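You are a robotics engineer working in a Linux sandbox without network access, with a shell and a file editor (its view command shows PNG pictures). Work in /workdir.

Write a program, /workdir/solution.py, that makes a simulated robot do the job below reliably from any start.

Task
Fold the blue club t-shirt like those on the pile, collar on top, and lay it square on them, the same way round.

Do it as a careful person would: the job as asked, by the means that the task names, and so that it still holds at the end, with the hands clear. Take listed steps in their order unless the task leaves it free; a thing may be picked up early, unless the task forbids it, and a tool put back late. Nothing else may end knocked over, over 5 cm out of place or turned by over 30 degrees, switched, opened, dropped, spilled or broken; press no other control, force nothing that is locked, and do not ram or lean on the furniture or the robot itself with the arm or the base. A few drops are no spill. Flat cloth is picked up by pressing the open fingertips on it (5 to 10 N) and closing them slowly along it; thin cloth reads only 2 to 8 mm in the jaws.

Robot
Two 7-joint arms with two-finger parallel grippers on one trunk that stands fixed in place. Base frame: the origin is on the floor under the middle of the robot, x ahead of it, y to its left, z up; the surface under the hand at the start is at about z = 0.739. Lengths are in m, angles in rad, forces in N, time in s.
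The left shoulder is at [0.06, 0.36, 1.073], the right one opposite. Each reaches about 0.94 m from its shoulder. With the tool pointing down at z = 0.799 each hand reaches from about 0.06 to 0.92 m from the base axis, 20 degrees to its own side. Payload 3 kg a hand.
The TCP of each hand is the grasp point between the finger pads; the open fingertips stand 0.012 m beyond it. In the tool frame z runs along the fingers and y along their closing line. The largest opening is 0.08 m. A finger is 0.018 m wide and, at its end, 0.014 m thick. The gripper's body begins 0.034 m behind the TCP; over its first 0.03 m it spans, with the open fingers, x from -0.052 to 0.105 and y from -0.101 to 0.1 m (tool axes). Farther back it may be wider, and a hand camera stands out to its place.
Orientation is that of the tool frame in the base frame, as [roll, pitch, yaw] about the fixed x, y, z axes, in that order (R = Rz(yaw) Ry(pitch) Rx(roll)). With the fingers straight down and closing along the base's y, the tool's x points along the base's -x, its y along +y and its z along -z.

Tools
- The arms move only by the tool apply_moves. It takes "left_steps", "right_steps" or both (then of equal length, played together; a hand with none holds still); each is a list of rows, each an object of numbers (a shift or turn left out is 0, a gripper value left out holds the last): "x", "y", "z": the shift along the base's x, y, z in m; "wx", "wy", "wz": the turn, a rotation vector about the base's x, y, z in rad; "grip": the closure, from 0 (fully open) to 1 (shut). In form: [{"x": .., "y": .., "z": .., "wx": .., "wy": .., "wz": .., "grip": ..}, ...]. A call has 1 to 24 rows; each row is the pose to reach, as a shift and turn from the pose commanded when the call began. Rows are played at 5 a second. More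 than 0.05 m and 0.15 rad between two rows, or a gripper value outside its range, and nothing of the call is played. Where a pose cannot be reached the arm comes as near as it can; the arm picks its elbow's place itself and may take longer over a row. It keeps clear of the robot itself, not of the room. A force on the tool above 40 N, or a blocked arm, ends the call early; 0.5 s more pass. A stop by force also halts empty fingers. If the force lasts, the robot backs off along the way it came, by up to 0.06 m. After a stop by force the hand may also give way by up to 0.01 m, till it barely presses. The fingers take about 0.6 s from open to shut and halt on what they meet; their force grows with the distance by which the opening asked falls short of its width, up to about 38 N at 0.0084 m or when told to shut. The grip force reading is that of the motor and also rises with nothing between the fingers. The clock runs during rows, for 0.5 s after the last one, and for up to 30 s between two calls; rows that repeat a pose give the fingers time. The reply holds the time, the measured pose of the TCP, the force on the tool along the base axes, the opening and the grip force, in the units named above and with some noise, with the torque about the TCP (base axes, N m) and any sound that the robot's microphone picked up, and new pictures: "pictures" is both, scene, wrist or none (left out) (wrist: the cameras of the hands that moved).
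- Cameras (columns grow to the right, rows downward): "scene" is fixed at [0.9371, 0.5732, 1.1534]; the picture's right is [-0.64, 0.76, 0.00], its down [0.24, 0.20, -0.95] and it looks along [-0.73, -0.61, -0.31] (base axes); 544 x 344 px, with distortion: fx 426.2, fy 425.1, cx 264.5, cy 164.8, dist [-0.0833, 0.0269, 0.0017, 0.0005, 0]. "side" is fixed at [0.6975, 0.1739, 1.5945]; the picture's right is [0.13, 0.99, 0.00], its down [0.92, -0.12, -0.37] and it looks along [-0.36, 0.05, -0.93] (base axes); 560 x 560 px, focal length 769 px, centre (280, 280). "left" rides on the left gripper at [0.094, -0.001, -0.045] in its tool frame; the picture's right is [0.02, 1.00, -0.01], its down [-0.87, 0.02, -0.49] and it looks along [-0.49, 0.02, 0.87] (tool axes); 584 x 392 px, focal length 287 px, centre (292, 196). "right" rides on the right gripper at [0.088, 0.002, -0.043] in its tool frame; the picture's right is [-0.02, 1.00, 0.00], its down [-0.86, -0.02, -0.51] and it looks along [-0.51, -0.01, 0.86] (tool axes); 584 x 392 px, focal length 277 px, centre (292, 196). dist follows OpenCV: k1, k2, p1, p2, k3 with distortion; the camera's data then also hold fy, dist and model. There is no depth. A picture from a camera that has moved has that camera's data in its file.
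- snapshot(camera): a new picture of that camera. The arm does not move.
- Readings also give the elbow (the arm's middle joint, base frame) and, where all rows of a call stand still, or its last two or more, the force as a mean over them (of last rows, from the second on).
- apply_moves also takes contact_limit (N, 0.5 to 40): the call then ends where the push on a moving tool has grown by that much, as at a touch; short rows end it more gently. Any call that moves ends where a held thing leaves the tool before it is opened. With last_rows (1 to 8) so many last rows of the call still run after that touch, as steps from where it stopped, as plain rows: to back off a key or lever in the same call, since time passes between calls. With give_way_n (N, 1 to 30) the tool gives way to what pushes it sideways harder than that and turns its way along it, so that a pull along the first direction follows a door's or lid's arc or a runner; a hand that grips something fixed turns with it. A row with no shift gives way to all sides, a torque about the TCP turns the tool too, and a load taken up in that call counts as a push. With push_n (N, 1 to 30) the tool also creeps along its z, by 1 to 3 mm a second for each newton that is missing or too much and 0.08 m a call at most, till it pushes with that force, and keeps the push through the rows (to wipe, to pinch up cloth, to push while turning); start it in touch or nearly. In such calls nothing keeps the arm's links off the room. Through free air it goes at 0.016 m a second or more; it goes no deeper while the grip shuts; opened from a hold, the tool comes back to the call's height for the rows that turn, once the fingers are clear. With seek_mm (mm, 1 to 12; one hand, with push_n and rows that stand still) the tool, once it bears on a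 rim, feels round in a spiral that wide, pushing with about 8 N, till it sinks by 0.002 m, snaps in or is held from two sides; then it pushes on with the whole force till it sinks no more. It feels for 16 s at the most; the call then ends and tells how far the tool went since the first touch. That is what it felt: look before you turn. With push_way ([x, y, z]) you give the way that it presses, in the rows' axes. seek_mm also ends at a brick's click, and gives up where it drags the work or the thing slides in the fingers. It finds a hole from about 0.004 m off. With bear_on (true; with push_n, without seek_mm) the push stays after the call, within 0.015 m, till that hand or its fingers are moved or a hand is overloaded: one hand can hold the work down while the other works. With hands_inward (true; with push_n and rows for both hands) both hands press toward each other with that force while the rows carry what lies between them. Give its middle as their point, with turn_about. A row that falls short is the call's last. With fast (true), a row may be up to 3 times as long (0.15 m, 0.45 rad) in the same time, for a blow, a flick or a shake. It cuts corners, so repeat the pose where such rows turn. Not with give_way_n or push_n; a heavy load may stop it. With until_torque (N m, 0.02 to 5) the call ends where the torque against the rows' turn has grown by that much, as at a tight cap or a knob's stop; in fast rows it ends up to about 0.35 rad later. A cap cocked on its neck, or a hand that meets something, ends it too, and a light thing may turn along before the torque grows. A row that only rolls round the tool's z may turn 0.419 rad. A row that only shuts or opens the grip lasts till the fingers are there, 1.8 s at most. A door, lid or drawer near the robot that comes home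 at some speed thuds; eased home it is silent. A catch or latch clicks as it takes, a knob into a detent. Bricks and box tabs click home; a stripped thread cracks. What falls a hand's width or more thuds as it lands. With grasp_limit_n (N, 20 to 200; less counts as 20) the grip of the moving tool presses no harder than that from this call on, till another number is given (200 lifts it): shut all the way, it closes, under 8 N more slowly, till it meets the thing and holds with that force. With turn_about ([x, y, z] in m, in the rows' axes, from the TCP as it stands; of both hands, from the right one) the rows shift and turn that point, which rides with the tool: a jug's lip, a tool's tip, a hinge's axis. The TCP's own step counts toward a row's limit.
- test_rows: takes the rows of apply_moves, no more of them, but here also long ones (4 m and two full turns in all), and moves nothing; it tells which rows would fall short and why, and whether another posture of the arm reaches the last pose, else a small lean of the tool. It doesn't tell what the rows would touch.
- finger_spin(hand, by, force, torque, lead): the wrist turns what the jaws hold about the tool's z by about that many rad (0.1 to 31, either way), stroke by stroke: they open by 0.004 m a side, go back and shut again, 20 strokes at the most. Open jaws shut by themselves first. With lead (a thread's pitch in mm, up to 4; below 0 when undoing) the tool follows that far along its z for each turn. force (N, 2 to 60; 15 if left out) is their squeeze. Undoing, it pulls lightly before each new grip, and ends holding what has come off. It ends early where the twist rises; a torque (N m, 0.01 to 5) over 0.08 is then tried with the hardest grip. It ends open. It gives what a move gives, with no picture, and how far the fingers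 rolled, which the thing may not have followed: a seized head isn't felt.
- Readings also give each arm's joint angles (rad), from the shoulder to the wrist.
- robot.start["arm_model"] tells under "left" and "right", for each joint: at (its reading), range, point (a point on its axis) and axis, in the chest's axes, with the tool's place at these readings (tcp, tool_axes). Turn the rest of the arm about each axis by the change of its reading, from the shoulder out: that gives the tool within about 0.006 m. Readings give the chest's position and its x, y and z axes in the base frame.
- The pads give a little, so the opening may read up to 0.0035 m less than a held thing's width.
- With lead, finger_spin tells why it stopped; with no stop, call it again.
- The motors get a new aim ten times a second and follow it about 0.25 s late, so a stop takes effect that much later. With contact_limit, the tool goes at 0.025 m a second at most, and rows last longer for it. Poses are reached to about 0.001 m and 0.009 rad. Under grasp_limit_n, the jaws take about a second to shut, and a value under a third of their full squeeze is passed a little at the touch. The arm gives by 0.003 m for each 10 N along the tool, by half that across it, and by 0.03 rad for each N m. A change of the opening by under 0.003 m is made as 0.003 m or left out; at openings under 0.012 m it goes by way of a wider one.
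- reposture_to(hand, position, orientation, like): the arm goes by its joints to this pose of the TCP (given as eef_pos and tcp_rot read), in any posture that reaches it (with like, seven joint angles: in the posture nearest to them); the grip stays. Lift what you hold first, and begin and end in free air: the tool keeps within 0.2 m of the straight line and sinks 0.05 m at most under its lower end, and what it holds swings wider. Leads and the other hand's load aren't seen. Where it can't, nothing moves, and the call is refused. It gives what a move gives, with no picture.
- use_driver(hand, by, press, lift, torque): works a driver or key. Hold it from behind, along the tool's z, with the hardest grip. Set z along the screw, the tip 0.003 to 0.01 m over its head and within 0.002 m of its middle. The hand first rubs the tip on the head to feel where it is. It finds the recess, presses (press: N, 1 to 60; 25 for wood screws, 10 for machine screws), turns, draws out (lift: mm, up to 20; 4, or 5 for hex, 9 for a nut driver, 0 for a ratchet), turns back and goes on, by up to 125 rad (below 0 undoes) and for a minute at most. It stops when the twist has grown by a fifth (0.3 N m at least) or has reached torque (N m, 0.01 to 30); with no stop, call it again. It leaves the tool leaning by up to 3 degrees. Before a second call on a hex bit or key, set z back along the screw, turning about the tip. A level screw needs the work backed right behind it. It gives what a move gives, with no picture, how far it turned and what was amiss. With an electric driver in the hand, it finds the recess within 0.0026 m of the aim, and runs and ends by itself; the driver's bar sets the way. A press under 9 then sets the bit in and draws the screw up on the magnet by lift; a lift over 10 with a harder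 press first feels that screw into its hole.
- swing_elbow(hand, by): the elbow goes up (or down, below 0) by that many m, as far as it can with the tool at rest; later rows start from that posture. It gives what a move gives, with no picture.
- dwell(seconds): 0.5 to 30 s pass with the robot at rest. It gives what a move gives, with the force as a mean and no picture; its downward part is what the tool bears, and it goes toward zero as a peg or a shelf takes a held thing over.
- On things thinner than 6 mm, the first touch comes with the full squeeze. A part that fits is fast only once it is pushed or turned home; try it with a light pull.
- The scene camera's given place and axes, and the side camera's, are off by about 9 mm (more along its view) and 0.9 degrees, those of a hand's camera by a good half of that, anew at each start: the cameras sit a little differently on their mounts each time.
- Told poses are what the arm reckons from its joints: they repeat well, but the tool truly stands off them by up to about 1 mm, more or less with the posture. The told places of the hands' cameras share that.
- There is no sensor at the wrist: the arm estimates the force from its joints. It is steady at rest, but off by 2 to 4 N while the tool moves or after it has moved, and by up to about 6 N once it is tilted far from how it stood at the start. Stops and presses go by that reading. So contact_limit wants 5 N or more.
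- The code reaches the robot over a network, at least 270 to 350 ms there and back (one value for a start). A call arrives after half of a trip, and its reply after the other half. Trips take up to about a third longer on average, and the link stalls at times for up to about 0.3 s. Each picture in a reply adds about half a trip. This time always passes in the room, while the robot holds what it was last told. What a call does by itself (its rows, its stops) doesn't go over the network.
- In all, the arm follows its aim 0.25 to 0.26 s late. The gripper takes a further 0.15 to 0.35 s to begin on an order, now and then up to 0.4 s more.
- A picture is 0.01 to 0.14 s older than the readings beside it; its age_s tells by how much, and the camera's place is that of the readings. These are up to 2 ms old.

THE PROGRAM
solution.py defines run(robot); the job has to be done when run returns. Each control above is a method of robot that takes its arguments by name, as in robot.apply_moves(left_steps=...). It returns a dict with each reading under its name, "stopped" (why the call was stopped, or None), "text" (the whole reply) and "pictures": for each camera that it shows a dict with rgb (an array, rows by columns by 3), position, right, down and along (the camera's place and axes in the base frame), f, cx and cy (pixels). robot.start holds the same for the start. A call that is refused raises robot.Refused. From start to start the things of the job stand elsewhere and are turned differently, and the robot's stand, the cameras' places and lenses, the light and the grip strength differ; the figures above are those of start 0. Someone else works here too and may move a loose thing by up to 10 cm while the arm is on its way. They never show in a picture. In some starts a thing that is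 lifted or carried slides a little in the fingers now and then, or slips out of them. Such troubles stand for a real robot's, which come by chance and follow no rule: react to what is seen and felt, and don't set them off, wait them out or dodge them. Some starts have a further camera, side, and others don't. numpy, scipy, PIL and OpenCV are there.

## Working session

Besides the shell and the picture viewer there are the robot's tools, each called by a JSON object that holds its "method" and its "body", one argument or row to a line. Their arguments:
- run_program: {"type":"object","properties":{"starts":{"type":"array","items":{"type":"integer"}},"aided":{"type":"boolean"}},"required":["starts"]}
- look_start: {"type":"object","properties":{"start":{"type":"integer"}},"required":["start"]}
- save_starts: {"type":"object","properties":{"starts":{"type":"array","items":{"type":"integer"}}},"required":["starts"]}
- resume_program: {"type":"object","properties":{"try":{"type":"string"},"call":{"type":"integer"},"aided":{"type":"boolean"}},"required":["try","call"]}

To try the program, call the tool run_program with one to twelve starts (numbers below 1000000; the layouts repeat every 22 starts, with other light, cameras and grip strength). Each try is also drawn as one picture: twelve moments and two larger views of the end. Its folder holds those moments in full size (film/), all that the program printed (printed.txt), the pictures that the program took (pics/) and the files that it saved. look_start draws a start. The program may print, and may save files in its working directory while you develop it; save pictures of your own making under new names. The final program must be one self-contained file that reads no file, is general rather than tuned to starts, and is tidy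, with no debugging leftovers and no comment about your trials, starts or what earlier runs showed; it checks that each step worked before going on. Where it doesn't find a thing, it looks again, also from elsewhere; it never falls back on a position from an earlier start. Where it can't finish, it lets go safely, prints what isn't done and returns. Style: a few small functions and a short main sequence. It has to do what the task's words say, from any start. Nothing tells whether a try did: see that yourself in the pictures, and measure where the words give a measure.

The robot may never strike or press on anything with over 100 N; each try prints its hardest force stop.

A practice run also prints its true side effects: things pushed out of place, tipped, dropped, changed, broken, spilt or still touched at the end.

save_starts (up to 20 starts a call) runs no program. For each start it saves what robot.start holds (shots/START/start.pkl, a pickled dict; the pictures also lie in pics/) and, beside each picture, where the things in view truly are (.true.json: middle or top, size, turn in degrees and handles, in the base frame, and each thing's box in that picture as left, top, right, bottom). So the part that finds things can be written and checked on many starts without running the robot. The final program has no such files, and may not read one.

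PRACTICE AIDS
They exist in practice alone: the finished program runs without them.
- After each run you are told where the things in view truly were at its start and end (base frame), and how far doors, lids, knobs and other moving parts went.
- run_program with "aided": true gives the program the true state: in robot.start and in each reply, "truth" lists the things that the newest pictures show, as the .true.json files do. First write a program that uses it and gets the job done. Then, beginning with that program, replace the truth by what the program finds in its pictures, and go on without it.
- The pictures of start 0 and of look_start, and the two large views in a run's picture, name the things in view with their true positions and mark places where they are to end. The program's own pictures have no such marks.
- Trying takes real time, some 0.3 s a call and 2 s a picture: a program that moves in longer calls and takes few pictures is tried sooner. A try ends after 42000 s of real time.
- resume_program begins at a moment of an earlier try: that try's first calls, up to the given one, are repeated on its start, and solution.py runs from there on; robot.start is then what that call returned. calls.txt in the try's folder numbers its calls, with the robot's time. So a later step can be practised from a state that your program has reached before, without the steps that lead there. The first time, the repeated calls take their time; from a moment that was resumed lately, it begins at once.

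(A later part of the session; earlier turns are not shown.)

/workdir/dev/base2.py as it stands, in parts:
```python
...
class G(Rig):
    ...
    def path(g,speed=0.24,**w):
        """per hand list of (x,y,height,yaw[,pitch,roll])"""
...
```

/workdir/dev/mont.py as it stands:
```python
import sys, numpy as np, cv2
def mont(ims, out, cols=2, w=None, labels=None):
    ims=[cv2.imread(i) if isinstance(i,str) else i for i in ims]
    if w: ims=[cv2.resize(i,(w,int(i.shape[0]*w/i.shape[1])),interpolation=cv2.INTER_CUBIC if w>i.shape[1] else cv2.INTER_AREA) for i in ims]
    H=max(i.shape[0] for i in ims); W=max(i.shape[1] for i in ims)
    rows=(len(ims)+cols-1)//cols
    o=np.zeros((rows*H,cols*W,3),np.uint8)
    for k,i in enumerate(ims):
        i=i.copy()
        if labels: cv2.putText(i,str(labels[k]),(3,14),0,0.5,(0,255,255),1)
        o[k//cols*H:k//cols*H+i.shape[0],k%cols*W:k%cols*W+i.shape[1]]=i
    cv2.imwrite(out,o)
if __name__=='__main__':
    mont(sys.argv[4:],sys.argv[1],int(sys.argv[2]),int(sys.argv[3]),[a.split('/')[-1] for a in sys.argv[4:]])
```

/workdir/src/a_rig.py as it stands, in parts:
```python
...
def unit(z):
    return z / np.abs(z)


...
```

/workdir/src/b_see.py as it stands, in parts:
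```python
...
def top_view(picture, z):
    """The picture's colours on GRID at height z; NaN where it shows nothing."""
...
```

View /workdir/v/m.png

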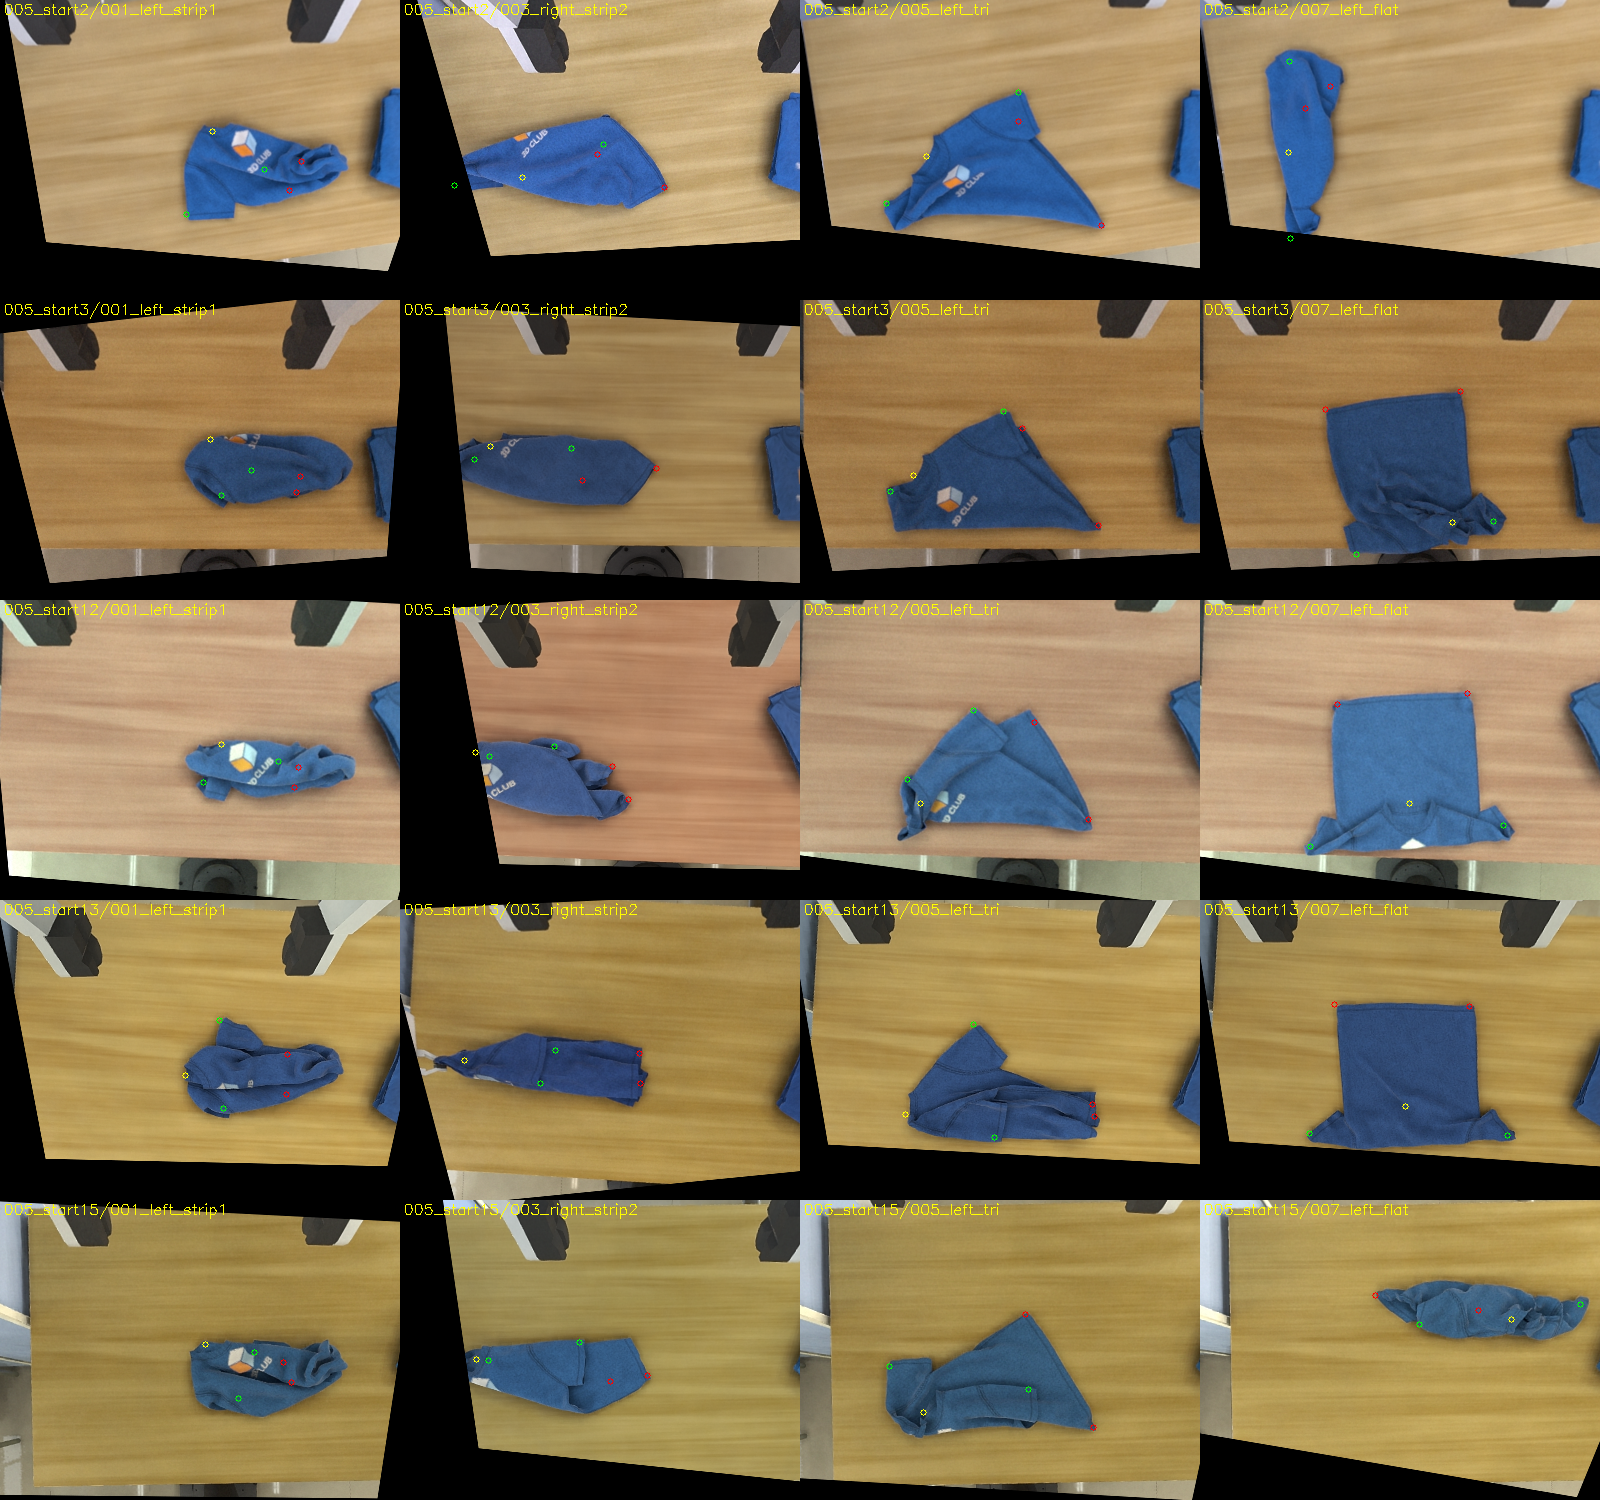

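```bash
cd /workdir && for s in 2 3 12 13 15; do echo == $s; grep -E "^(D|two|pinched|stopped|short|heap)" runs/005_start$s/log.txt | cut -c1-220; done; ls runs/00[6789]_start13/snap* runs/01[0123]_start13/snap*; cat dev/e5.py dev/e6.py
```

```text
== 2
heap t 6.6 wall 50 ('l', [0.58, 0.4, 1.085], [-1.6, 2.4, 0.0], 0.0799, 0.0) ('r', [0.584, -0.031, 0.79], [0.0, -1.1, 0.5], 0.0085, 34.8)
pinched t 27.3 wall 252 ('l', [0.543, 0.121, 0.749], [-1.5, 0.8, 7.9], 0.0022, 36.5) ('r', [0.581, -0.45, 1.086], [0.6, 0.9, -0.5], 0.0799, 0.0)
pinched t 48.8 wall 430 ('l', [0.581, 0.449, 0.795], [-0.7, 3.3, 0.0], 0.0022, 35.8) ('r', [0.543, -0.046, 0.751], [-0.5, -3.6, 5.8], 0.0019, 36.3)
D 0.49869664125598434
two t 52.7 wall 461 ('l', [0.781, 0.35, 1.154], [-1.2, 3.1, -0.8], 0.0022, 36.1) ('r', [0.78, -0.15, 1.153], [0.0, -1.8, -0.1], 0.0019, 35.9)
pinched t 76.2 wall 559 ('l', [0.497, 0.364, 0.749], [-0.2, 1.9, 3.6], 0.0037, 36.7) ('r', [0.75, 0.064, 0.75], [1.2, -0.9, 5.8], 0.0, 27.9)
two t 79.5 wall 590 ('l', [0.579, 0.31, 1.252], [-1.6, 2.0, -2.2], 0.0037, 36.1) ('r', [0.581, -0.11, 1.251], [-0.2, -2.5, -2.4], 0.0, 28.0)
D 0.46 t 80.7 wall 600 ('l', [0.58, 0.33, 1.254], [-0.9, 2.6, -1.2], 0.0037, 35.7) ('r', [0.58, -0.13, 1.255], [-0.2, -0.3, 0.4], 0.0, 27.5)
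D 0.48 t 81.8 wall 611 ('l', [0.58, 0.339, 1.255], [-0.6, 2.3, 0.0], 0.0037, 36.3) ('r', [0.579, -0.14, 1.255], [1.1, 0.3, 1.0], 0.0, 27.1)
D 0.50 t 82.9 wall 620 ('l', [0.58, 0.351, 1.255], [-0.9, 2.2, -0.8], 0.0037, 36.2) ('r', [0.581, -0.15, 1.255], [-0.2, -0.1, -0.7], 0.0, 28.2)
D 0.52 t 84.1 wall 628 ('l', [0.581, 0.36, 1.255], [-1.4, 0.6, -1.4], 0.0037, 36.2) ('r', [0.58, -0.16, 1.255], [-0.4, 0.3, 1.4], 0.0, 27.9)
D 0.54 t 85.3 wall 636 ('l', [0.579, 0.37, 1.255], [-1.0, 1.8, -1.3], 0.0037, 35.4) ('r', [0.58, -0.17, 1.255], [0.0, -1.2, 1.2], 0.0, 28.0)
D 0.56 t 86.4 wall 643 ('l', [0.58, 0.38, 1.255], [-1.7, 1.9, -1.3], 0.0037, 35.3) ('r', [0.58, -0.179, 1.255], [-1.1, -0.4, 1.9], 0.0, 28.2)
short left 0.01 ['left hand out of reach, approached as far as the arm can: row 7 (row 7: the arm is stretched; short by 0.011 m and 0.035 rad)', "left joints allow a turn about the tool's z of: [4.189, -1.571]", "right 
== 3
heap t 8.8 wall 83 ('l', [0.58, 0.4, 1.086], [-0.1, -1.5, -1.0], 0.08, 0.1) ('r', [0.656, -0.022, 0.792], [0.3, 1.4, 0.7], 0.0082, 9.6)
pinched t 30.2 wall 311 ('l', [0.588, 0.115, 0.753], [0.2, -1.6, 7.0], 0.0035, 37.4) ('r', [0.579, -0.451, 1.086], [-0.5, -0.6, -0.5], 0.0798, 0.1)
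pinched t 54.2 wall 600 ('l', [0.58, 0.449, 0.796], [-0.9, 1.1, -0.5], 0.0035, 36.9) ('r', [0.583, -0.014, 0.75], [-1.4, -0.7, 8.1], 0.0031, 14.6)
D 0.4650005376340978
two t 58.6 wall 651 ('l', [0.779, 0.333, 1.155], [0.1, 0.4, 0.1], 0.0035, 37.5) ('r', [0.779, -0.134, 1.153], [-1.6, 0.5, -1.2], 0.003, 14.8)
short left 0.01 ['left hand out of reach, approached as far as the arm can: row 6 (row 6: the arm is stretched; short by 0.011 m and 0.035 rad)', "left joints allow a turn about the tool's z of: [4.189, -1.571]", "right 
pinched t 84.6 wall 823 ('l', [0.522, 0.353, 0.753], [-0.6, -1.3, 7.7], 0.0073, 6.3) ('r', [0.705, 0.099, 0.751], [-1.5, -0.3, 8.7], 0.0025, 37.3)
two t 87.8 wall 858 ('l', [0.579, 0.304, 1.251], [0.3, -10.4, -2.5], 0.0046, 37.0) ('r', [0.578, -0.105, 1.249], [-2.2, 13.7, -2.7], 0.0025, 37.1)
D 0.46 t 88.8 wall 868 ('l', [0.58, 0.322, 1.256], [0.3, -26.9, -1.1], 0.0046, 36.8) ('r', [0.577, -0.122, 1.255], [-1.9, 30.9, -2.8], 0.0025, 36.4)
short left 0.027 ["left joints allow a turn about the tool's z of: [1.047, -4.712]", "right joints allow a turn about the tool's z of: [4.538, -1.047]"]
short right 0.028 ["left joints allow a turn about the tool's z of: [1.047, -4.712]", "right joints allow a turn about the tool's z of: [4.538, -1.047]"]
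short left 0.012 ['left hand out of reach, approached as far as the arm can: row 7 (row 7: the arm is stretched; short by 0.012 m and 0.035 rad)', "left joints allow a turn about the tool's z of: [4.189, -1.571]", "right
== 12
heap t 9.2 wall 90 ('l', [0.58, 0.401, 1.095], [-0.7, 0.8, 0.0], 0.0802, 0.0) ('r', [0.644, 0.025, 0.8], [-0.1, 0.8, -2.3], 0.0084, 9.9)
pinched t 28.6 wall 277 ('l', [0.598, 0.114, 0.763], [-0.8, -0.4, 7.3], 0.0042, 38.9) ('r', [0.58, -0.45, 1.095], [0.4, 1.7, 0.0], 0.0802, 0.0)
pinched t 50.3 wall 521 ('l', [0.58, 0.448, 0.805], [1.9, -1.6, 0.2], 0.0038, 39.1) ('r', [0.496, 0.051, 0.759], [0.7, -0.2, 8.0], 0.0019, 39.0)
D 0.40838296977224703
two t 54.9 wall 568 ('l', [0.779, 0.305, 1.165], [0.9, -2.7, -0.4], 0.0038, 38.9) ('r', [0.779, -0.105, 1.161], [1.5, 0.5, -1.4], 0.0019, 39.0)
short left 0.015 ['left hand out of reach, approached as far as the arm can: row 6 (row 6: the arm is stretched; short by 0.016 m and 0.052 rad)', "left joints allow a turn about the tool's z of: [4.189, -1.571]", "right
pinched t 79.0 wall 748 ('l', [0.552, 0.309, 0.762], [-0.5, 0.2, 9.0], 0.0042, 39.0) ('r', [0.707, 0.169, 0.762], [-0.3, 0.6, 8.4], 0.0057, 4.4)
two t 83.3 wall 789 ('l', [0.579, 0.311, 1.261], [-1.1, -1.5, 0.8], 0.003, 38.5) ('r', [0.579, -0.109, 1.258], [1.6, 0.6, -0.2], 0.003, 38.6)
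D 0.46 t 85.2 wall 803 ('l', [0.581, 0.33, 1.265], [1.3, -2.7, -0.2], 0.003, 39.1) ('r', [0.581, -0.13, 1.265], [0.9, 1.4, -1.1], 0.003, 38.9)
D 0.48 t 86.2 wall 812 ('l', [0.58, 0.34, 1.265], [0.6, -2.9, 0.3], 0.003, 39.1) ('r', [0.58, -0.14, 1.264], [0.1, 2.8, -1.3], 0.003, 38.9)
D 0.50 t 87.2 wall 819 ('l', [0.58, 0.35, 1.265], [0.3, -4.1, -1.1], 0.003, 39.0) ('r', [0.58, -0.149, 1.265], [-0.1, 5.2, 0.7], 0.003, 38.5)
short left 0.015 ['left hand out of reach, approached as far as the arm can: row 7 (row 7: the arm is stretched; short by 0.016 m and 0.052 rad)', "left joints allow a turn about the tool's z of: [4.189, -1.571]", "right
== 13
heap t 8.8 wall 91 ('l', [0.58, 0.4, 1.088], [1.6, -2.1, -2.3], 0.0801, 0.0) ('r', [0.581, -0.019, 0.794], [1.2, -0.2, 1.9], 0.0088, 11.0)
pinched t 32.4 wall 340 ('l', [0.56, 0.117, 0.757], [-0.3, -3.2, 8.1], 0.0047, 4.2) ('r', [0.579, -0.45, 1.089], [0.8, -0.2, 0.8], 0.0798, 0.1)
pinched t 53.0 wall 533 ('l', [0.58, 0.45, 0.798], [1.6, -1.8, -0.5], 0.0021, 38.5) ('r', [0.563, 0.006, 0.755], [0.3, 0.0, 8.1], 0.0049, 37.9)
D 0.4462674198280667
two t 57.3 wall 574 ('l', [0.781, 0.323, 1.158], [0.7, -2.1, 1.0], 0.0021, 38.5) ('r', [0.778, -0.124, 1.155], [0.1, 1.4, 0.7], 0.0047, 37.7)
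short left 0.012 ['left hand out of reach, approached as far as the arm can: row 6 (row 6: the arm is stretched; short by 0.013 m and 0.035 rad)', "left joints allow a turn about the tool's z of: [4.189, -1.571]", "right
stopped stopped in row 5 (left hand): the held thing left the tool; the commanded pose is now the measured one
pinched t 76.0 wall 686 ('l', [0.671, 0.158, 0.752], [-0.8, -1.3, 2.0], 0.0026, 37.6) ('r', [0.427, 0.111, 0.756], [0.0, 0.0, 3.1], 0.0075, 8.0)
two t 79.7 wall 733 ('l', [0.579, 0.31, 1.257], [1.5, -2.2, -2.1], 0.0023, 37.8) ('r', [0.579, -0.11, 1.258], [-0.3, -0.4, 0.2], 0.0036, 38.5)
D 0.46 t 80.7 wall 740 ('l', [0.581, 0.33, 1.258], [2.0, -2.7, -1.4], 0.0023, 37.7) ('r', [0.58, -0.13, 1.257], [0.6, -0.3, -0.3], 0.0036, 37.7)
D 0.48 t 81.9 wall 748 ('l', [0.58, 0.339, 1.258], [0.5, -3.4, -1.9], 0.0023, 37.4) ('r', [0.581, -0.14, 1.258], [0.2, 0.5, 0.3], 0.0036, 38.4)
D 0.50 t 83.0 wall 755 ('l', [0.58, 0.35, 1.258], [2.5, -4.0, 0.8], 0.0023, 38.3) ('r', [0.58, -0.15, 1.258], [0.3, 0.2, 0.0], 0.0036, 38.5)
D 0.52 t 84.0 wall 761 ('l', [0.58, 0.36, 1.258], [1.8, -2.8, -1.2], 0.0023, 37.8) ('r', [0.58, -0.158, 1.258], [0.0, 2.3, 0.8], 0.0036, 37.7)
D 0.54 t 85.0 wall 767 ('l', [0.58, 0.37, 1.258], [3.0, -5.5, -1.1], 0.0023, 37.9) ('r', [0.579, -0.171, 1.259], [0.7, 2.6, 0.2], 0.0036, 38.0)
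short left 0.014 ['left hand out of reach, approached as far as the arm can: row 7 (row 7: the arm is stretched; short by 0.014 m and 0.052 rad)', "left joints allow a turn about the tool's z of: [3.84, -1.745]", "right 
== 15
heap t 6.0 wall 47 ('l', [0.58, 0.4, 1.094], [-1.7, -1.9, -0.7], 0.0801, 0.0) ('r', [0.572, -0.038, 0.8], [-0.1, -0.3, 2.2], 0.008, 32.4)
pinched t 24.4 wall 239 ('l', [0.574, 0.102, 0.76], [-1.7, -3.0, 8.5], 0.0042, 34.2) ('r', [0.58, -0.45, 1.094], [-0.7, -0.8, -0.2], 0.0801, 0.0)
pinched t 45.6 wall 460 ('l', [0.58, 0.448, 0.804], [-2.0, -1.0, 0.5], 0.0038, 34.0) ('r', [0.563, -0.0, 0.758], [-1.7, 0.0, 7.8], 0.0024, 34.1)
D 0.4515032336539795
two t 50.0 wall 499 ('l', [0.779, 0.326, 1.164], [-0.8, -2.0, 0.3], 0.0038, 34.0) ('r', [0.779, -0.127, 1.16], [-0.9, -0.3, -0.5], 0.0024, 33.9)
short left 0.014 ['left hand out of reach, approached as far as the arm can: row 6 (row 6: the arm is stretched; short by 0.015 m and 0.052 rad)', "left joints allow a turn about the tool's z of: [4.189, -1.571]", "right
pinched t 72.0 wall 605 ('l', [0.579, 0.356, 0.758], [-3.0, -2.0, 8.3], 0.0035, 33.8) ('r', [0.522, 0.048, 0.761], [-1.3, 1.3, 7.6], 0.0028, 34.2)
two t 75.9 wall 645 ('l', [0.58, 0.31, 1.26], [-1.2, -1.5, -2.5], 0.0035, 34.0) ('r', [0.58, -0.111, 1.26], [-0.3, 0.3, -0.3], 0.0028, 34.1)
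D 0.46 t 76.9 wall 652 ('l', [0.579, 0.33, 1.264], [-0.9, -1.2, 1.1], 0.0035, 34.5) ('r', [0.58, -0.129, 1.264], [-0.2, 0.5, -0.6], 0.0024, 33.9)
D 0.48 t 78.0 wall 662 ('l', [0.58, 0.339, 1.264], [-1.9, -3.0, 0.4], 0.0035, 33.9) ('r', [0.58, -0.14, 1.264], [-0.3, 0.7, 0.1], 0.0028, 33.7)
D 0.50 t 79.0 wall 672 ('l', [0.58, 0.351, 1.264], [-0.6, -4.0, 0.0], 0.0035, 34.3) ('r', [0.58, -0.149, 1.264], [-1.1, 2.3, 0.2], 0.0024, 33.6)
D 0.52 t 80.0 wall 683 ('l', [0.58, 0.359, 1.264], [-1.1, -3.7, -0.9], 0.0035, 34.0) ('r', [0.58, -0.159, 1.264], [-0.7, 2.5, -0.6], 0.0024, 34.6)
D 0.54 t 81.0 wall 694 ('l', [0.58, 0.368, 1.264], [-1.3, -9.7, -0.7], 0.0035, 34.3) ('r', [0.579, -0.169, 1.263], [-1.3, 5.9, 0.0], 0.0024, 34.3)
stopped stopped in row 5 (left hand): the arm was blocked; the commanded pose is now the measured one
stopped stopped in row 1 (left hand): the arm was blocked (hand on something outside); the commanded pose is now the measured one
stopped stopped in row 2 (left hand): the arm was blocked; the commanded pose is now the measured one
short left 0.025 ['left hand out of reach, approached as far as the arm can: row 6 (row 6: the arm is stretched; short by 0.025 m and 0.175 rad)', "left joints allow a turn about the tool's z of: [4.014, -1.745]", "right
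runs/006_start13/snap000_left_a.pkl
runs/006_start13/snap001_scene_hang.pkl
runs/006_start13/snap002_left_flat.pkl
runs/006_start13/snap003_left_flat2.pkl
runs/007_start13/snap000_left_flat.pkl
runs/007_start13/snap001_left_flat.pkl
runs/008_start13/snap000_left_a.pkl
runs/008_start13/snap001_scene_hang.pkl
runs/008_start13/snap002_left_flat.pkl
runs/008_start13/snap003_left_flat2.pkl
runs/009_start13/snap000_left_a.pkl
runs/009_start13/snap001_left_flat.pkl
runs/009_start13/snap002_scene_hang.pkl
runs/009_start13/snap003_scene_z1.pkl
runs/009_start13/snap004_scene_z2.pkl
runs/009_start13/snap005_scene_z3.pkl
runs/009_start13/snap006_left_flatstrip.pkl
runs/009_start13/snap007_scene_h1.pkl
runs/009_start13/snap008_right_h1.pkl
runs/009_start13/snap009_left_flatpacket.pkl
runs/010_start13/snap000_left_a.pkl
runs/011_start13/snap000_left_a.pkl
runs/011_start13/snap001_scene_z1.pkl
runs/011_start13/snap002_left_flatstrip.pkl
runs/011_start13/snap003_scene_h1.pkl
runs/011_start13/snap004_scene_h2.pkl
runs/011_start13/snap005_left_flatpacket.pkl
runs/013_start13/snap000_scene_h1.pkl
runs/013_start13/snap001_scene_h2.pkl
runs/013_start13/snap002_left_flatpacket.pkl
def run(robot):
    g=G(robot); g.setup(); zt=g.zt
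    def test(tag,pts,op,rows,f=8,pre=4):
        g.go(speed=0.45,**{h:[([*xy,zt+0.06],lean(h,[*xy,zt+0.01],yaw),1-op/0.08)]*2 for h,(xy,yaw) in pts.items()})
        g.go(**{h:([*xy,zt+0.022],lean(h,[*xy,zt+0.01],yaw)) for h,(xy,yaw) in pts.items()})
        g0=1-op/0.08; t=g.now['t']
        if rows>0: r=[dict(grip=float(x)) for x in np.linspace(g0,1,rows+1)[1:]]
        else: r=[dict(grip=float(x),x=0.0003*(i%2*2-1)) for i,x in enumerate(np.linspace(g0,1,-rows+1)[1:])]
        g.call(**{h+'_steps':[{}]*pre+r for h in pts},push_n=f); g.log(tag+' %.1f'%(g.now['t']-t))
        g.go(**{h:(g.pos(h)+[0,0,0.035],None) for h in pts},pictures='wrist'); g.log('   up')
        g.go(**{h:(g.pos(h)-[0,0,0.025],None) for h in pts})
        g.call(**{h+'_steps':[dict(grip=g0),dict(z=0.03)] for h in pts})
    test('tang 4cm slow',{'left':((0.715,0.21),-1.57),'right':((0.70,-0.04),1.57)},0.04,-10)
    test('side scoop 5cm',{'left':((0.62,0.235),0),'right':((0.62,-0.065),0)},0.05,1)
    test('side tang 6cm',{'left':((0.55,0.22),-1.57),'right':((0.55,-0.06),1.57)},0.06,1)
    g.look('flat')
    test('mid 4cm fast',{'left':((0.66,0.08),0)},0.04,1,pre=1)
    test('mid 4cm slow',{'left':((0.58,0.08),-1.57)},0.04,-10,pre=1)
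    g.look('flat')
def flat(g):
    g.snap('left','a')
    H=np.array(sorted(g.truth['own_corners'][:2],key=lambda p:-p[1]))[:,:2]
    P=[H[0]+[-0.008,-0.025],H[1]+[-0.008,0.02]]
    g.pinch({'left':(P[0],-1.57),'right':(P[1],1.57)},0.034)
    D=np.linalg.norm(P[0]-P[1])+0.003
    a=-0.75
    g.path(**two(D,(0.6,0.08,0.52,0),(0.70,0.04,0.52,-0.4),(0.78,0.0,0.50,a),(0.76,0.02,0.44,a),(0.63,0.14,0.25,a),(0.49,0.27,0.05,a),(0.46,0.30,0.018,a))); g.log('laid')
    g.sweep(HANDS,(-0.73,0.68)); g.look('flat')
def zlay(g):
    M,N,a,n=frame(g)
    P=[M+0.02*a+0.11*n,N-0.03*a+0.11*n]; yaw=np.arctan2(a[1],a[0])
    g.pinch({'left':(P[0],yaw),'right':(P[1],yaw+np.pi)},0.034)
    D=np.linalg.norm(P[0]-P[1])+0.003; x1=0.45; y=0.05; A=yaw+1.57; c=(P[0]+P[1])/2
    g.path(**two(D,(*(c-0.05*n),0.3,A),(x1+0.08,y,0.40,A/2),(x1+0.075,y,0.39,0))); g.log('hang'); g.snap('scene','hang')
    g.path(speed=0.15,**two(D,(x1+0.085,y,0.35,0),(x1+0.245,y,0.20,0))); g.snap('scene','z1')
    g.path(speed=0.15,**two(D,(x1+0.185,y,0.195,0),(x1+0.10,y,0.125,0))); g.snap('scene','z2')
    g.path(speed=0.15,**two(D,(x1+0.03,y,0.04,0),(x1+0.018,y,0.022,0))); g.snap('scene','z3')
    g.sweep(HANDS,(-1,0)); g.look('flatstrip')
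def half(g):
    M,N,a,n=frame(g); c=np.array(g.truth['corners'])[:,:2].mean(0); yaw=np.arctan2(a[1],a[0])+1.57
    g.pinch({'left':(c,yaw)},0.04,up=0.003)
    g.path(left=[(c[0],c[1]-0.1,0.3,0)],right=[(0.5,-0.35,0.2,1.4,-0.8)]); g.snap('scene','h1'); g.snap('right','h1')
    g.path(speed=0.15,left=[(c[0],c[1]-0.1,0.25,0),(c[0],c[1]+0.13,0.04,0),(c[0],c[1]+0.16,0.03,0)])
    g.sweep(['left'],(0,1)); g.look('flatpacket')
def run(robot):
    g=G(robot); g.setup(); flat(g); zlay(g); half(g)
```

```bash
cd /workdir && cat > dev/t4.py <<'F'
import pickle,glob,time,sys
sys.path.insert(0,'dev')
from mont import mont
exec(''.join(open(f'src/{f}.py').read() for f in ('a_rig','b_see')))
ims=[]
for f in ['009_start13/snap001_left_flat','008_start13/snap003_left_flat2','011_start13/snap002_left_flatstrip']:
    p,T,*_=pickle.load(open('runs/'+f+'.pkl','rb'))
    t=[t for t in T if 'own_corners' in t][0]
    H=[complex(*q[:2]) for q in t['own_corners'][:2]]; M=sum(H)/2; a=unit(complex(*t['neck'][:2])-M)
    G0=GRID
    GRID=M+a*np.add.outer(np.arange(0.55,-0.05,-0.001),1j*np.arange(0.3,-0.3,-0.001))
    v=np.nan_to_num(top_view(p,0.742)).astype('u1')[...,::-1].copy(); GRID=G0
    for k in range(0,600,50):
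        for j in range(0,600,50): cv2.circle(v,(k,j),1,(0,0,255),-1)
    ims.append(v)
mont(ims,'v/m.png',3)
F
python3 dev/t4.py
```

```text
(no output)
```

View /workdir/v/m.png

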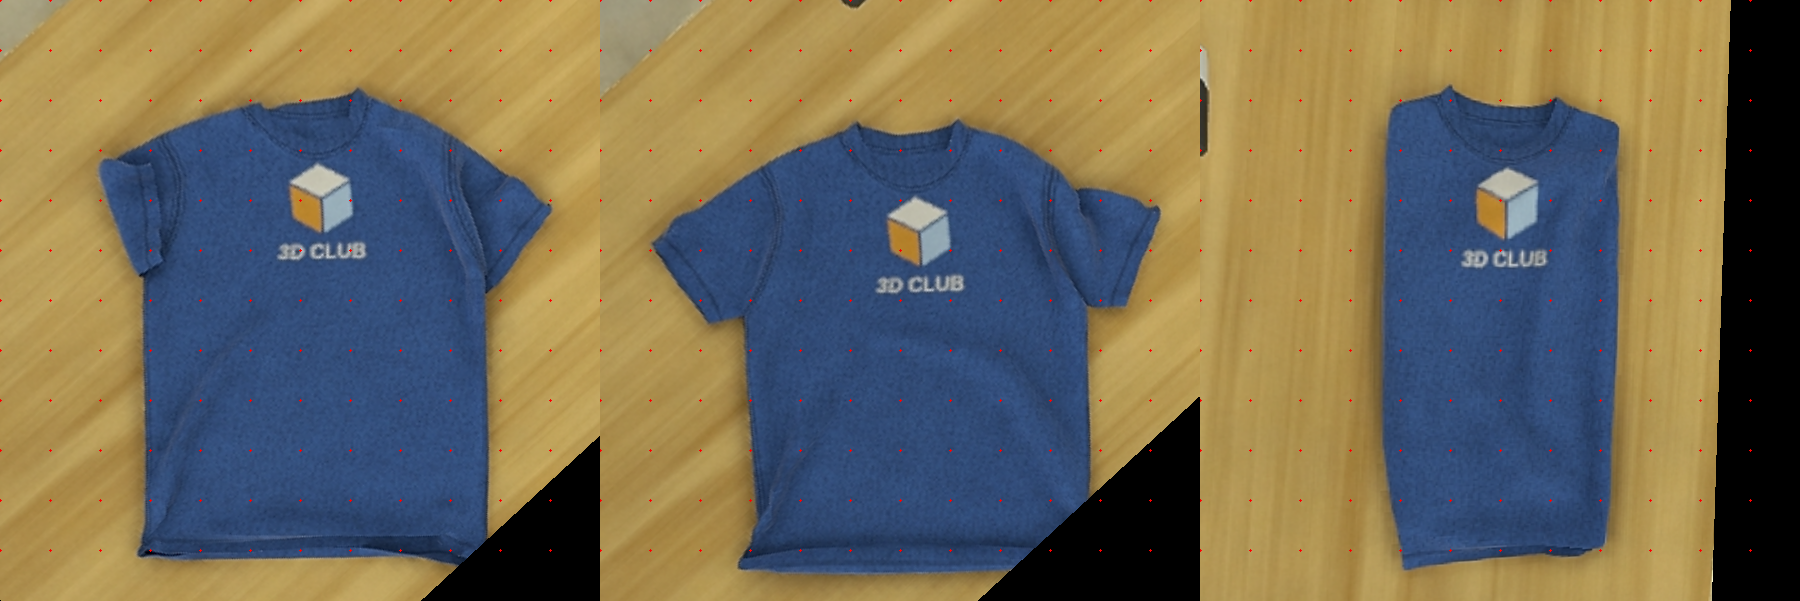

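```bash
cd /workdir && cut -c1-200 runs/007_start13/log.txt; cat dev/e13.py; sed -n 60,80p runs/013_start13/calls.txt | cut -c1-200; cut -c1-250 runs/013_start13/log.txt; python3 - <<F
import pickle
s=pickle.load(open('runs/016_start0/start.pkl','rb'))
print([j['range'] for j in s['arm_model']['left']['joints']] if 'joints' in s['arm_model']['left'] else s['arm_model']['left'])
print(s['truth'])
F
```

```text
tang 4cm slow 4.9 t 108.7 wall 40 ('l', [0.717, 0.21, 0.752], [-0.9, -0.5, 9.1], 0.0031, 37.6) ('r', [0.702, -0.039, 0.752], [0.6, 0.8, 7.3], 0.0031, 37.6)
   up t 109.6 wall 50 ('l', [0.715, 0.211, 0.782], [2.1, -0.4, 0.0], 0.0031, 38.3) ('r', [0.7, -0.039, 0.782], [1.0, 0.8, -0.4], 0.0031, 37.6)
side scoop 5cm 6.6 t 122.9 wall 119 ('l', [0.621, 0.233, 0.752], [-0.4, -2.4, 8.0], 0.0031, 37.7) ('r', [0.621, -0.063, 0.752], [0.3, 3.3, 8.3], 0.0042, 9.4)
   up t 123.9 wall 128 ('l', [0.619, 0.234, 0.783], [0.4, -4.3, -0.4], 0.0031, 37.9) ('r', [0.62, -0.064, 0.782], [1.0, 2.8, 0.2], 0.0042, 8.9)
side tang 6cm 6.6 t 137.0 wall 201 ('l', [0.551, 0.219, 0.752], [1.1, -0.7, 6.8], 0.0044, 11.0) ('r', [0.551, -0.059, 0.752], [1.5, 1.1, 8.1], 0.0044, 13.3)
   up t 138.0 wall 210 ('l', [0.55, 0.221, 0.783], [1.1, -2.6, -1.9], 0.0044, 10.5) ('r', [0.55, -0.06, 0.783], [0.0, 0.4, -0.4], 0.0044, 12.6)
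   truth flat [[0.722, 0.273, 0.739], [0.732, -0.063, 0.739], [0.45, -0.165, 0.747], [0.428, 0.336, 0.745]] [0.496, 0.088, 0.739] 0.67 0.768
mid 4cm fast 1.6 t 149.7 wall 246 ('l', [0.661, 0.079, 0.754], [1.2, -3.1, 1.0], 0.0, 30.0) ('r', [0.5, -0.35, 1.037], [0.9, 0.3, 0.5], 0.0801, 0.0)
   up t 150.7 wall 252 ('l', [0.661, 0.08, 0.789], [2.5, -1.3, -0.1], 0.0, 29.6) ('r', [0.5, -0.35, 1.037], [1.0, 0.4, 0.9], 0.0801, 0.0)
mid 4cm slow 4.6 t 161.0 wall 280 ('l', [0.581, 0.08, 0.753], [2.0, -0.4, 7.8], 0.0034, 37.8) ('r', [0.5, -0.35, 1.037], [0.8, -0.1, 0.4], 0.0801, 0.1)
   up t 162.2 wall 288 ('l', [0.58, 0.081, 0.784], [1.7, -3.0, -1.7], 0.0034, 38.1) ('r', [0.5, -0.35, 1.037], [0.7, 0.6, 1.1], 0.0801, 0.0)
   truth flat [[0.72, 0.269, 0.74], [0.73, -0.058, 0.739], [0.45, -0.164, 0.747], [0.428, 0.336, 0.745]] [0.496, 0.088, 0.739] 0.66 0.776
def run(robot):
    g=G(robot); g.setup(); g.snap('left','a')
    M,N,a,n=frame(g)
    H=np.array(sorted(g.truth['own_corners'][:2],key=lambda p:-p[1]))[:,:2]; e=unit(H[0]-H[1])
    P=[H[0]-0.014*e+0.014*a,H[1]+0.014*e+0.014*a]; A=np.arctan2(a[1],a[0])
    pinch(g,{'left':(P[0],A-1.57),'right':(P[1],A+1.57)},0.04,pitch=-0.15)
    D=np.linalg.norm(P[0]-P[1])+0.003; B=-0.6; f=np.array([np.cos(B),np.sin(B)]); o=np.array([0.56,0.2])
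    def w(*l): return two(D,*[(*(o+s*f),h,B) for s,h in l],pitch=-0.15)
    g.path(**w((0.1,0.4),(0.03,0.52),(-0.05,0.52))); g.log('hang')
    g.path(speed=0.74,**w((0.03,0.52),(0.14,0.52),(0.22,0.50),(0.23,0.41),(0.21,0.29),(0.16,0.18),(0.10,0.10),(0.06,0.06),(0.03,0.04),(0,0.02))); g.log('swung'); g.snap('scene','s1')
    g.sweep(HANDS,-f); g.look('flat',0.62,0.08,0.5)
60 152.8 s apply_moves
61 153.0 s snapshot
62 155.3 s apply_moves
63 157.1 s apply_moves
64 158.5 s apply_moves
65 167.9 s apply_moves
66 169.1 s apply_moves
67 173.1 s apply_moves
68 173.4 s snapshot
69 176.9 s apply_moves
70 177.2 s snapshot
71 179.8 s apply_moves
72 183.9 s apply_moves
73 184.2 s snapshot
pinched t 167.9 wall 88 ('l', [0.625, 0.034, 0.756], [-0.2, 0.1, 7.4], 0.0075, 12.4) ('r', [0.426, 0.035, 0.754], [0.4, 1.9, 8.7], 0.0036, 29.5)
  firm t 169.1 wall 103 ('l', [0.624, 0.034, 0.759], [1.1, -0.3, -2.3], 0.007, 10.2) ('r', [0.426, 0.035, 0.759], [0.5, 1.1, 0.9], 0.0036, 29.9)
hang t 173.1 wall 161 ('l', [0.772, -0.004, 1.007], [1.7, -2.3, -3.2], 0.0065, 8.5) ('r', [0.68, -0.193, 1.007], [-0.1, 0.4, 0.4], 0.0034, 29.2)
   truth h1 [[0.765, -0.029, 0.781], [0.705, -0.116, 0.776], [0.722, -0.124, 0.845], [0.781, -0.031, 0.819]] [0.773, -0.086, 0.788] 0.13 1.011
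   truth h2 [[0.699, 0.017, 0.741], [0.651, -0.089, 0.75], [0.619, -0.078, 0.752], [0.691, 0.011, 0.756]] [0.707, -0.057, 0.757] 0.31 0.786
   truth flatpacket [[0.694, 0.028, 0.74], [0.65, -0.083, 0.749], [0.617, -0.073, 0.752], [0.685, 0.021, 0.756]] [0.705, -0.044, 0.75] 0.33 0.777
{'at': [0.03246, -0.47438, 0.01274, 2.46563, 0.00628, 1.15087, 0.04154], 'range': [[-2.86234, 2.86234], [-1.72788, 1.72788], [-2.86234, 2.86234], [0.10472, 3.03687], [-2.86234, 2.86234], [-0.57596, 3.12414], [-3.64774, 2.07694]], 'point': [[0.06, 0.36, 0.0], [0.06, 0.36, 0.0], [-0.0843, 0.3647, 0.2811], [-0.011, 0.3612, 0.3188], [0.3729, 0.3449, 0.2374], [0.3729, 0.3449, 0.2374], [0.4608, 0.3413, 0.1303]], 'axis': [[0.0, 0.0, -1.0], [0.0324, 0.9995, 0.0], [0.4566, -0.0148, -0.8896], [0.0438, 0.999, 0.0059], [-0.9122, 0.0376, 0.4081], [0.0413, 0.9991, 0.0001], [0.0005, -0.0001, 1.0]], 'slides': [False, False, False, False, False, False, False], 'tcp': [0.4607, 0.3413, 0.0303], 'tool_axes': [[-1.0, -0.0003, 0.0005], [-0.0003, 1.0, 0.0001], [-0.0005, 0.0001, -1.0]]}
[{'name': 'blue club t-shirt', 'centre': [0.573, 0.074, 0.769], 'corners': [[0.515, 0.155, 0.748], [0.442, 0.097, 0.754], [0.627, -0.018, 0.752], [0.686, 0.11, 0.745]], 'top_z': 0.827, 'own_corners': [[0.498, 0.045, 0.741], [0.581, 0.044, 0.744], [0.613, -0.003, 0.74], [0.476, 0.114, 0.74]], 'lies_open': 0.18, 'neck': [0.668, 0.111, 0.748]}, {'name': 'folded club t-shirt', 'centre': [0.701, -0.213, 0.77], 'size': [0.215, 0.244, 0.021], 'yaw': -92.0, 'tilt': 0, 'foot_top_z': [0.76, 0.78]}, {'name': 'folded club t-shirt', 'centre': [0.711, -0.225, 0.749], 'size': [0.215, 0.244, 0.021], 'yaw': -94.0, 'tilt': 0, 'foot_top_z': [0.737, 0.761]}]
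```

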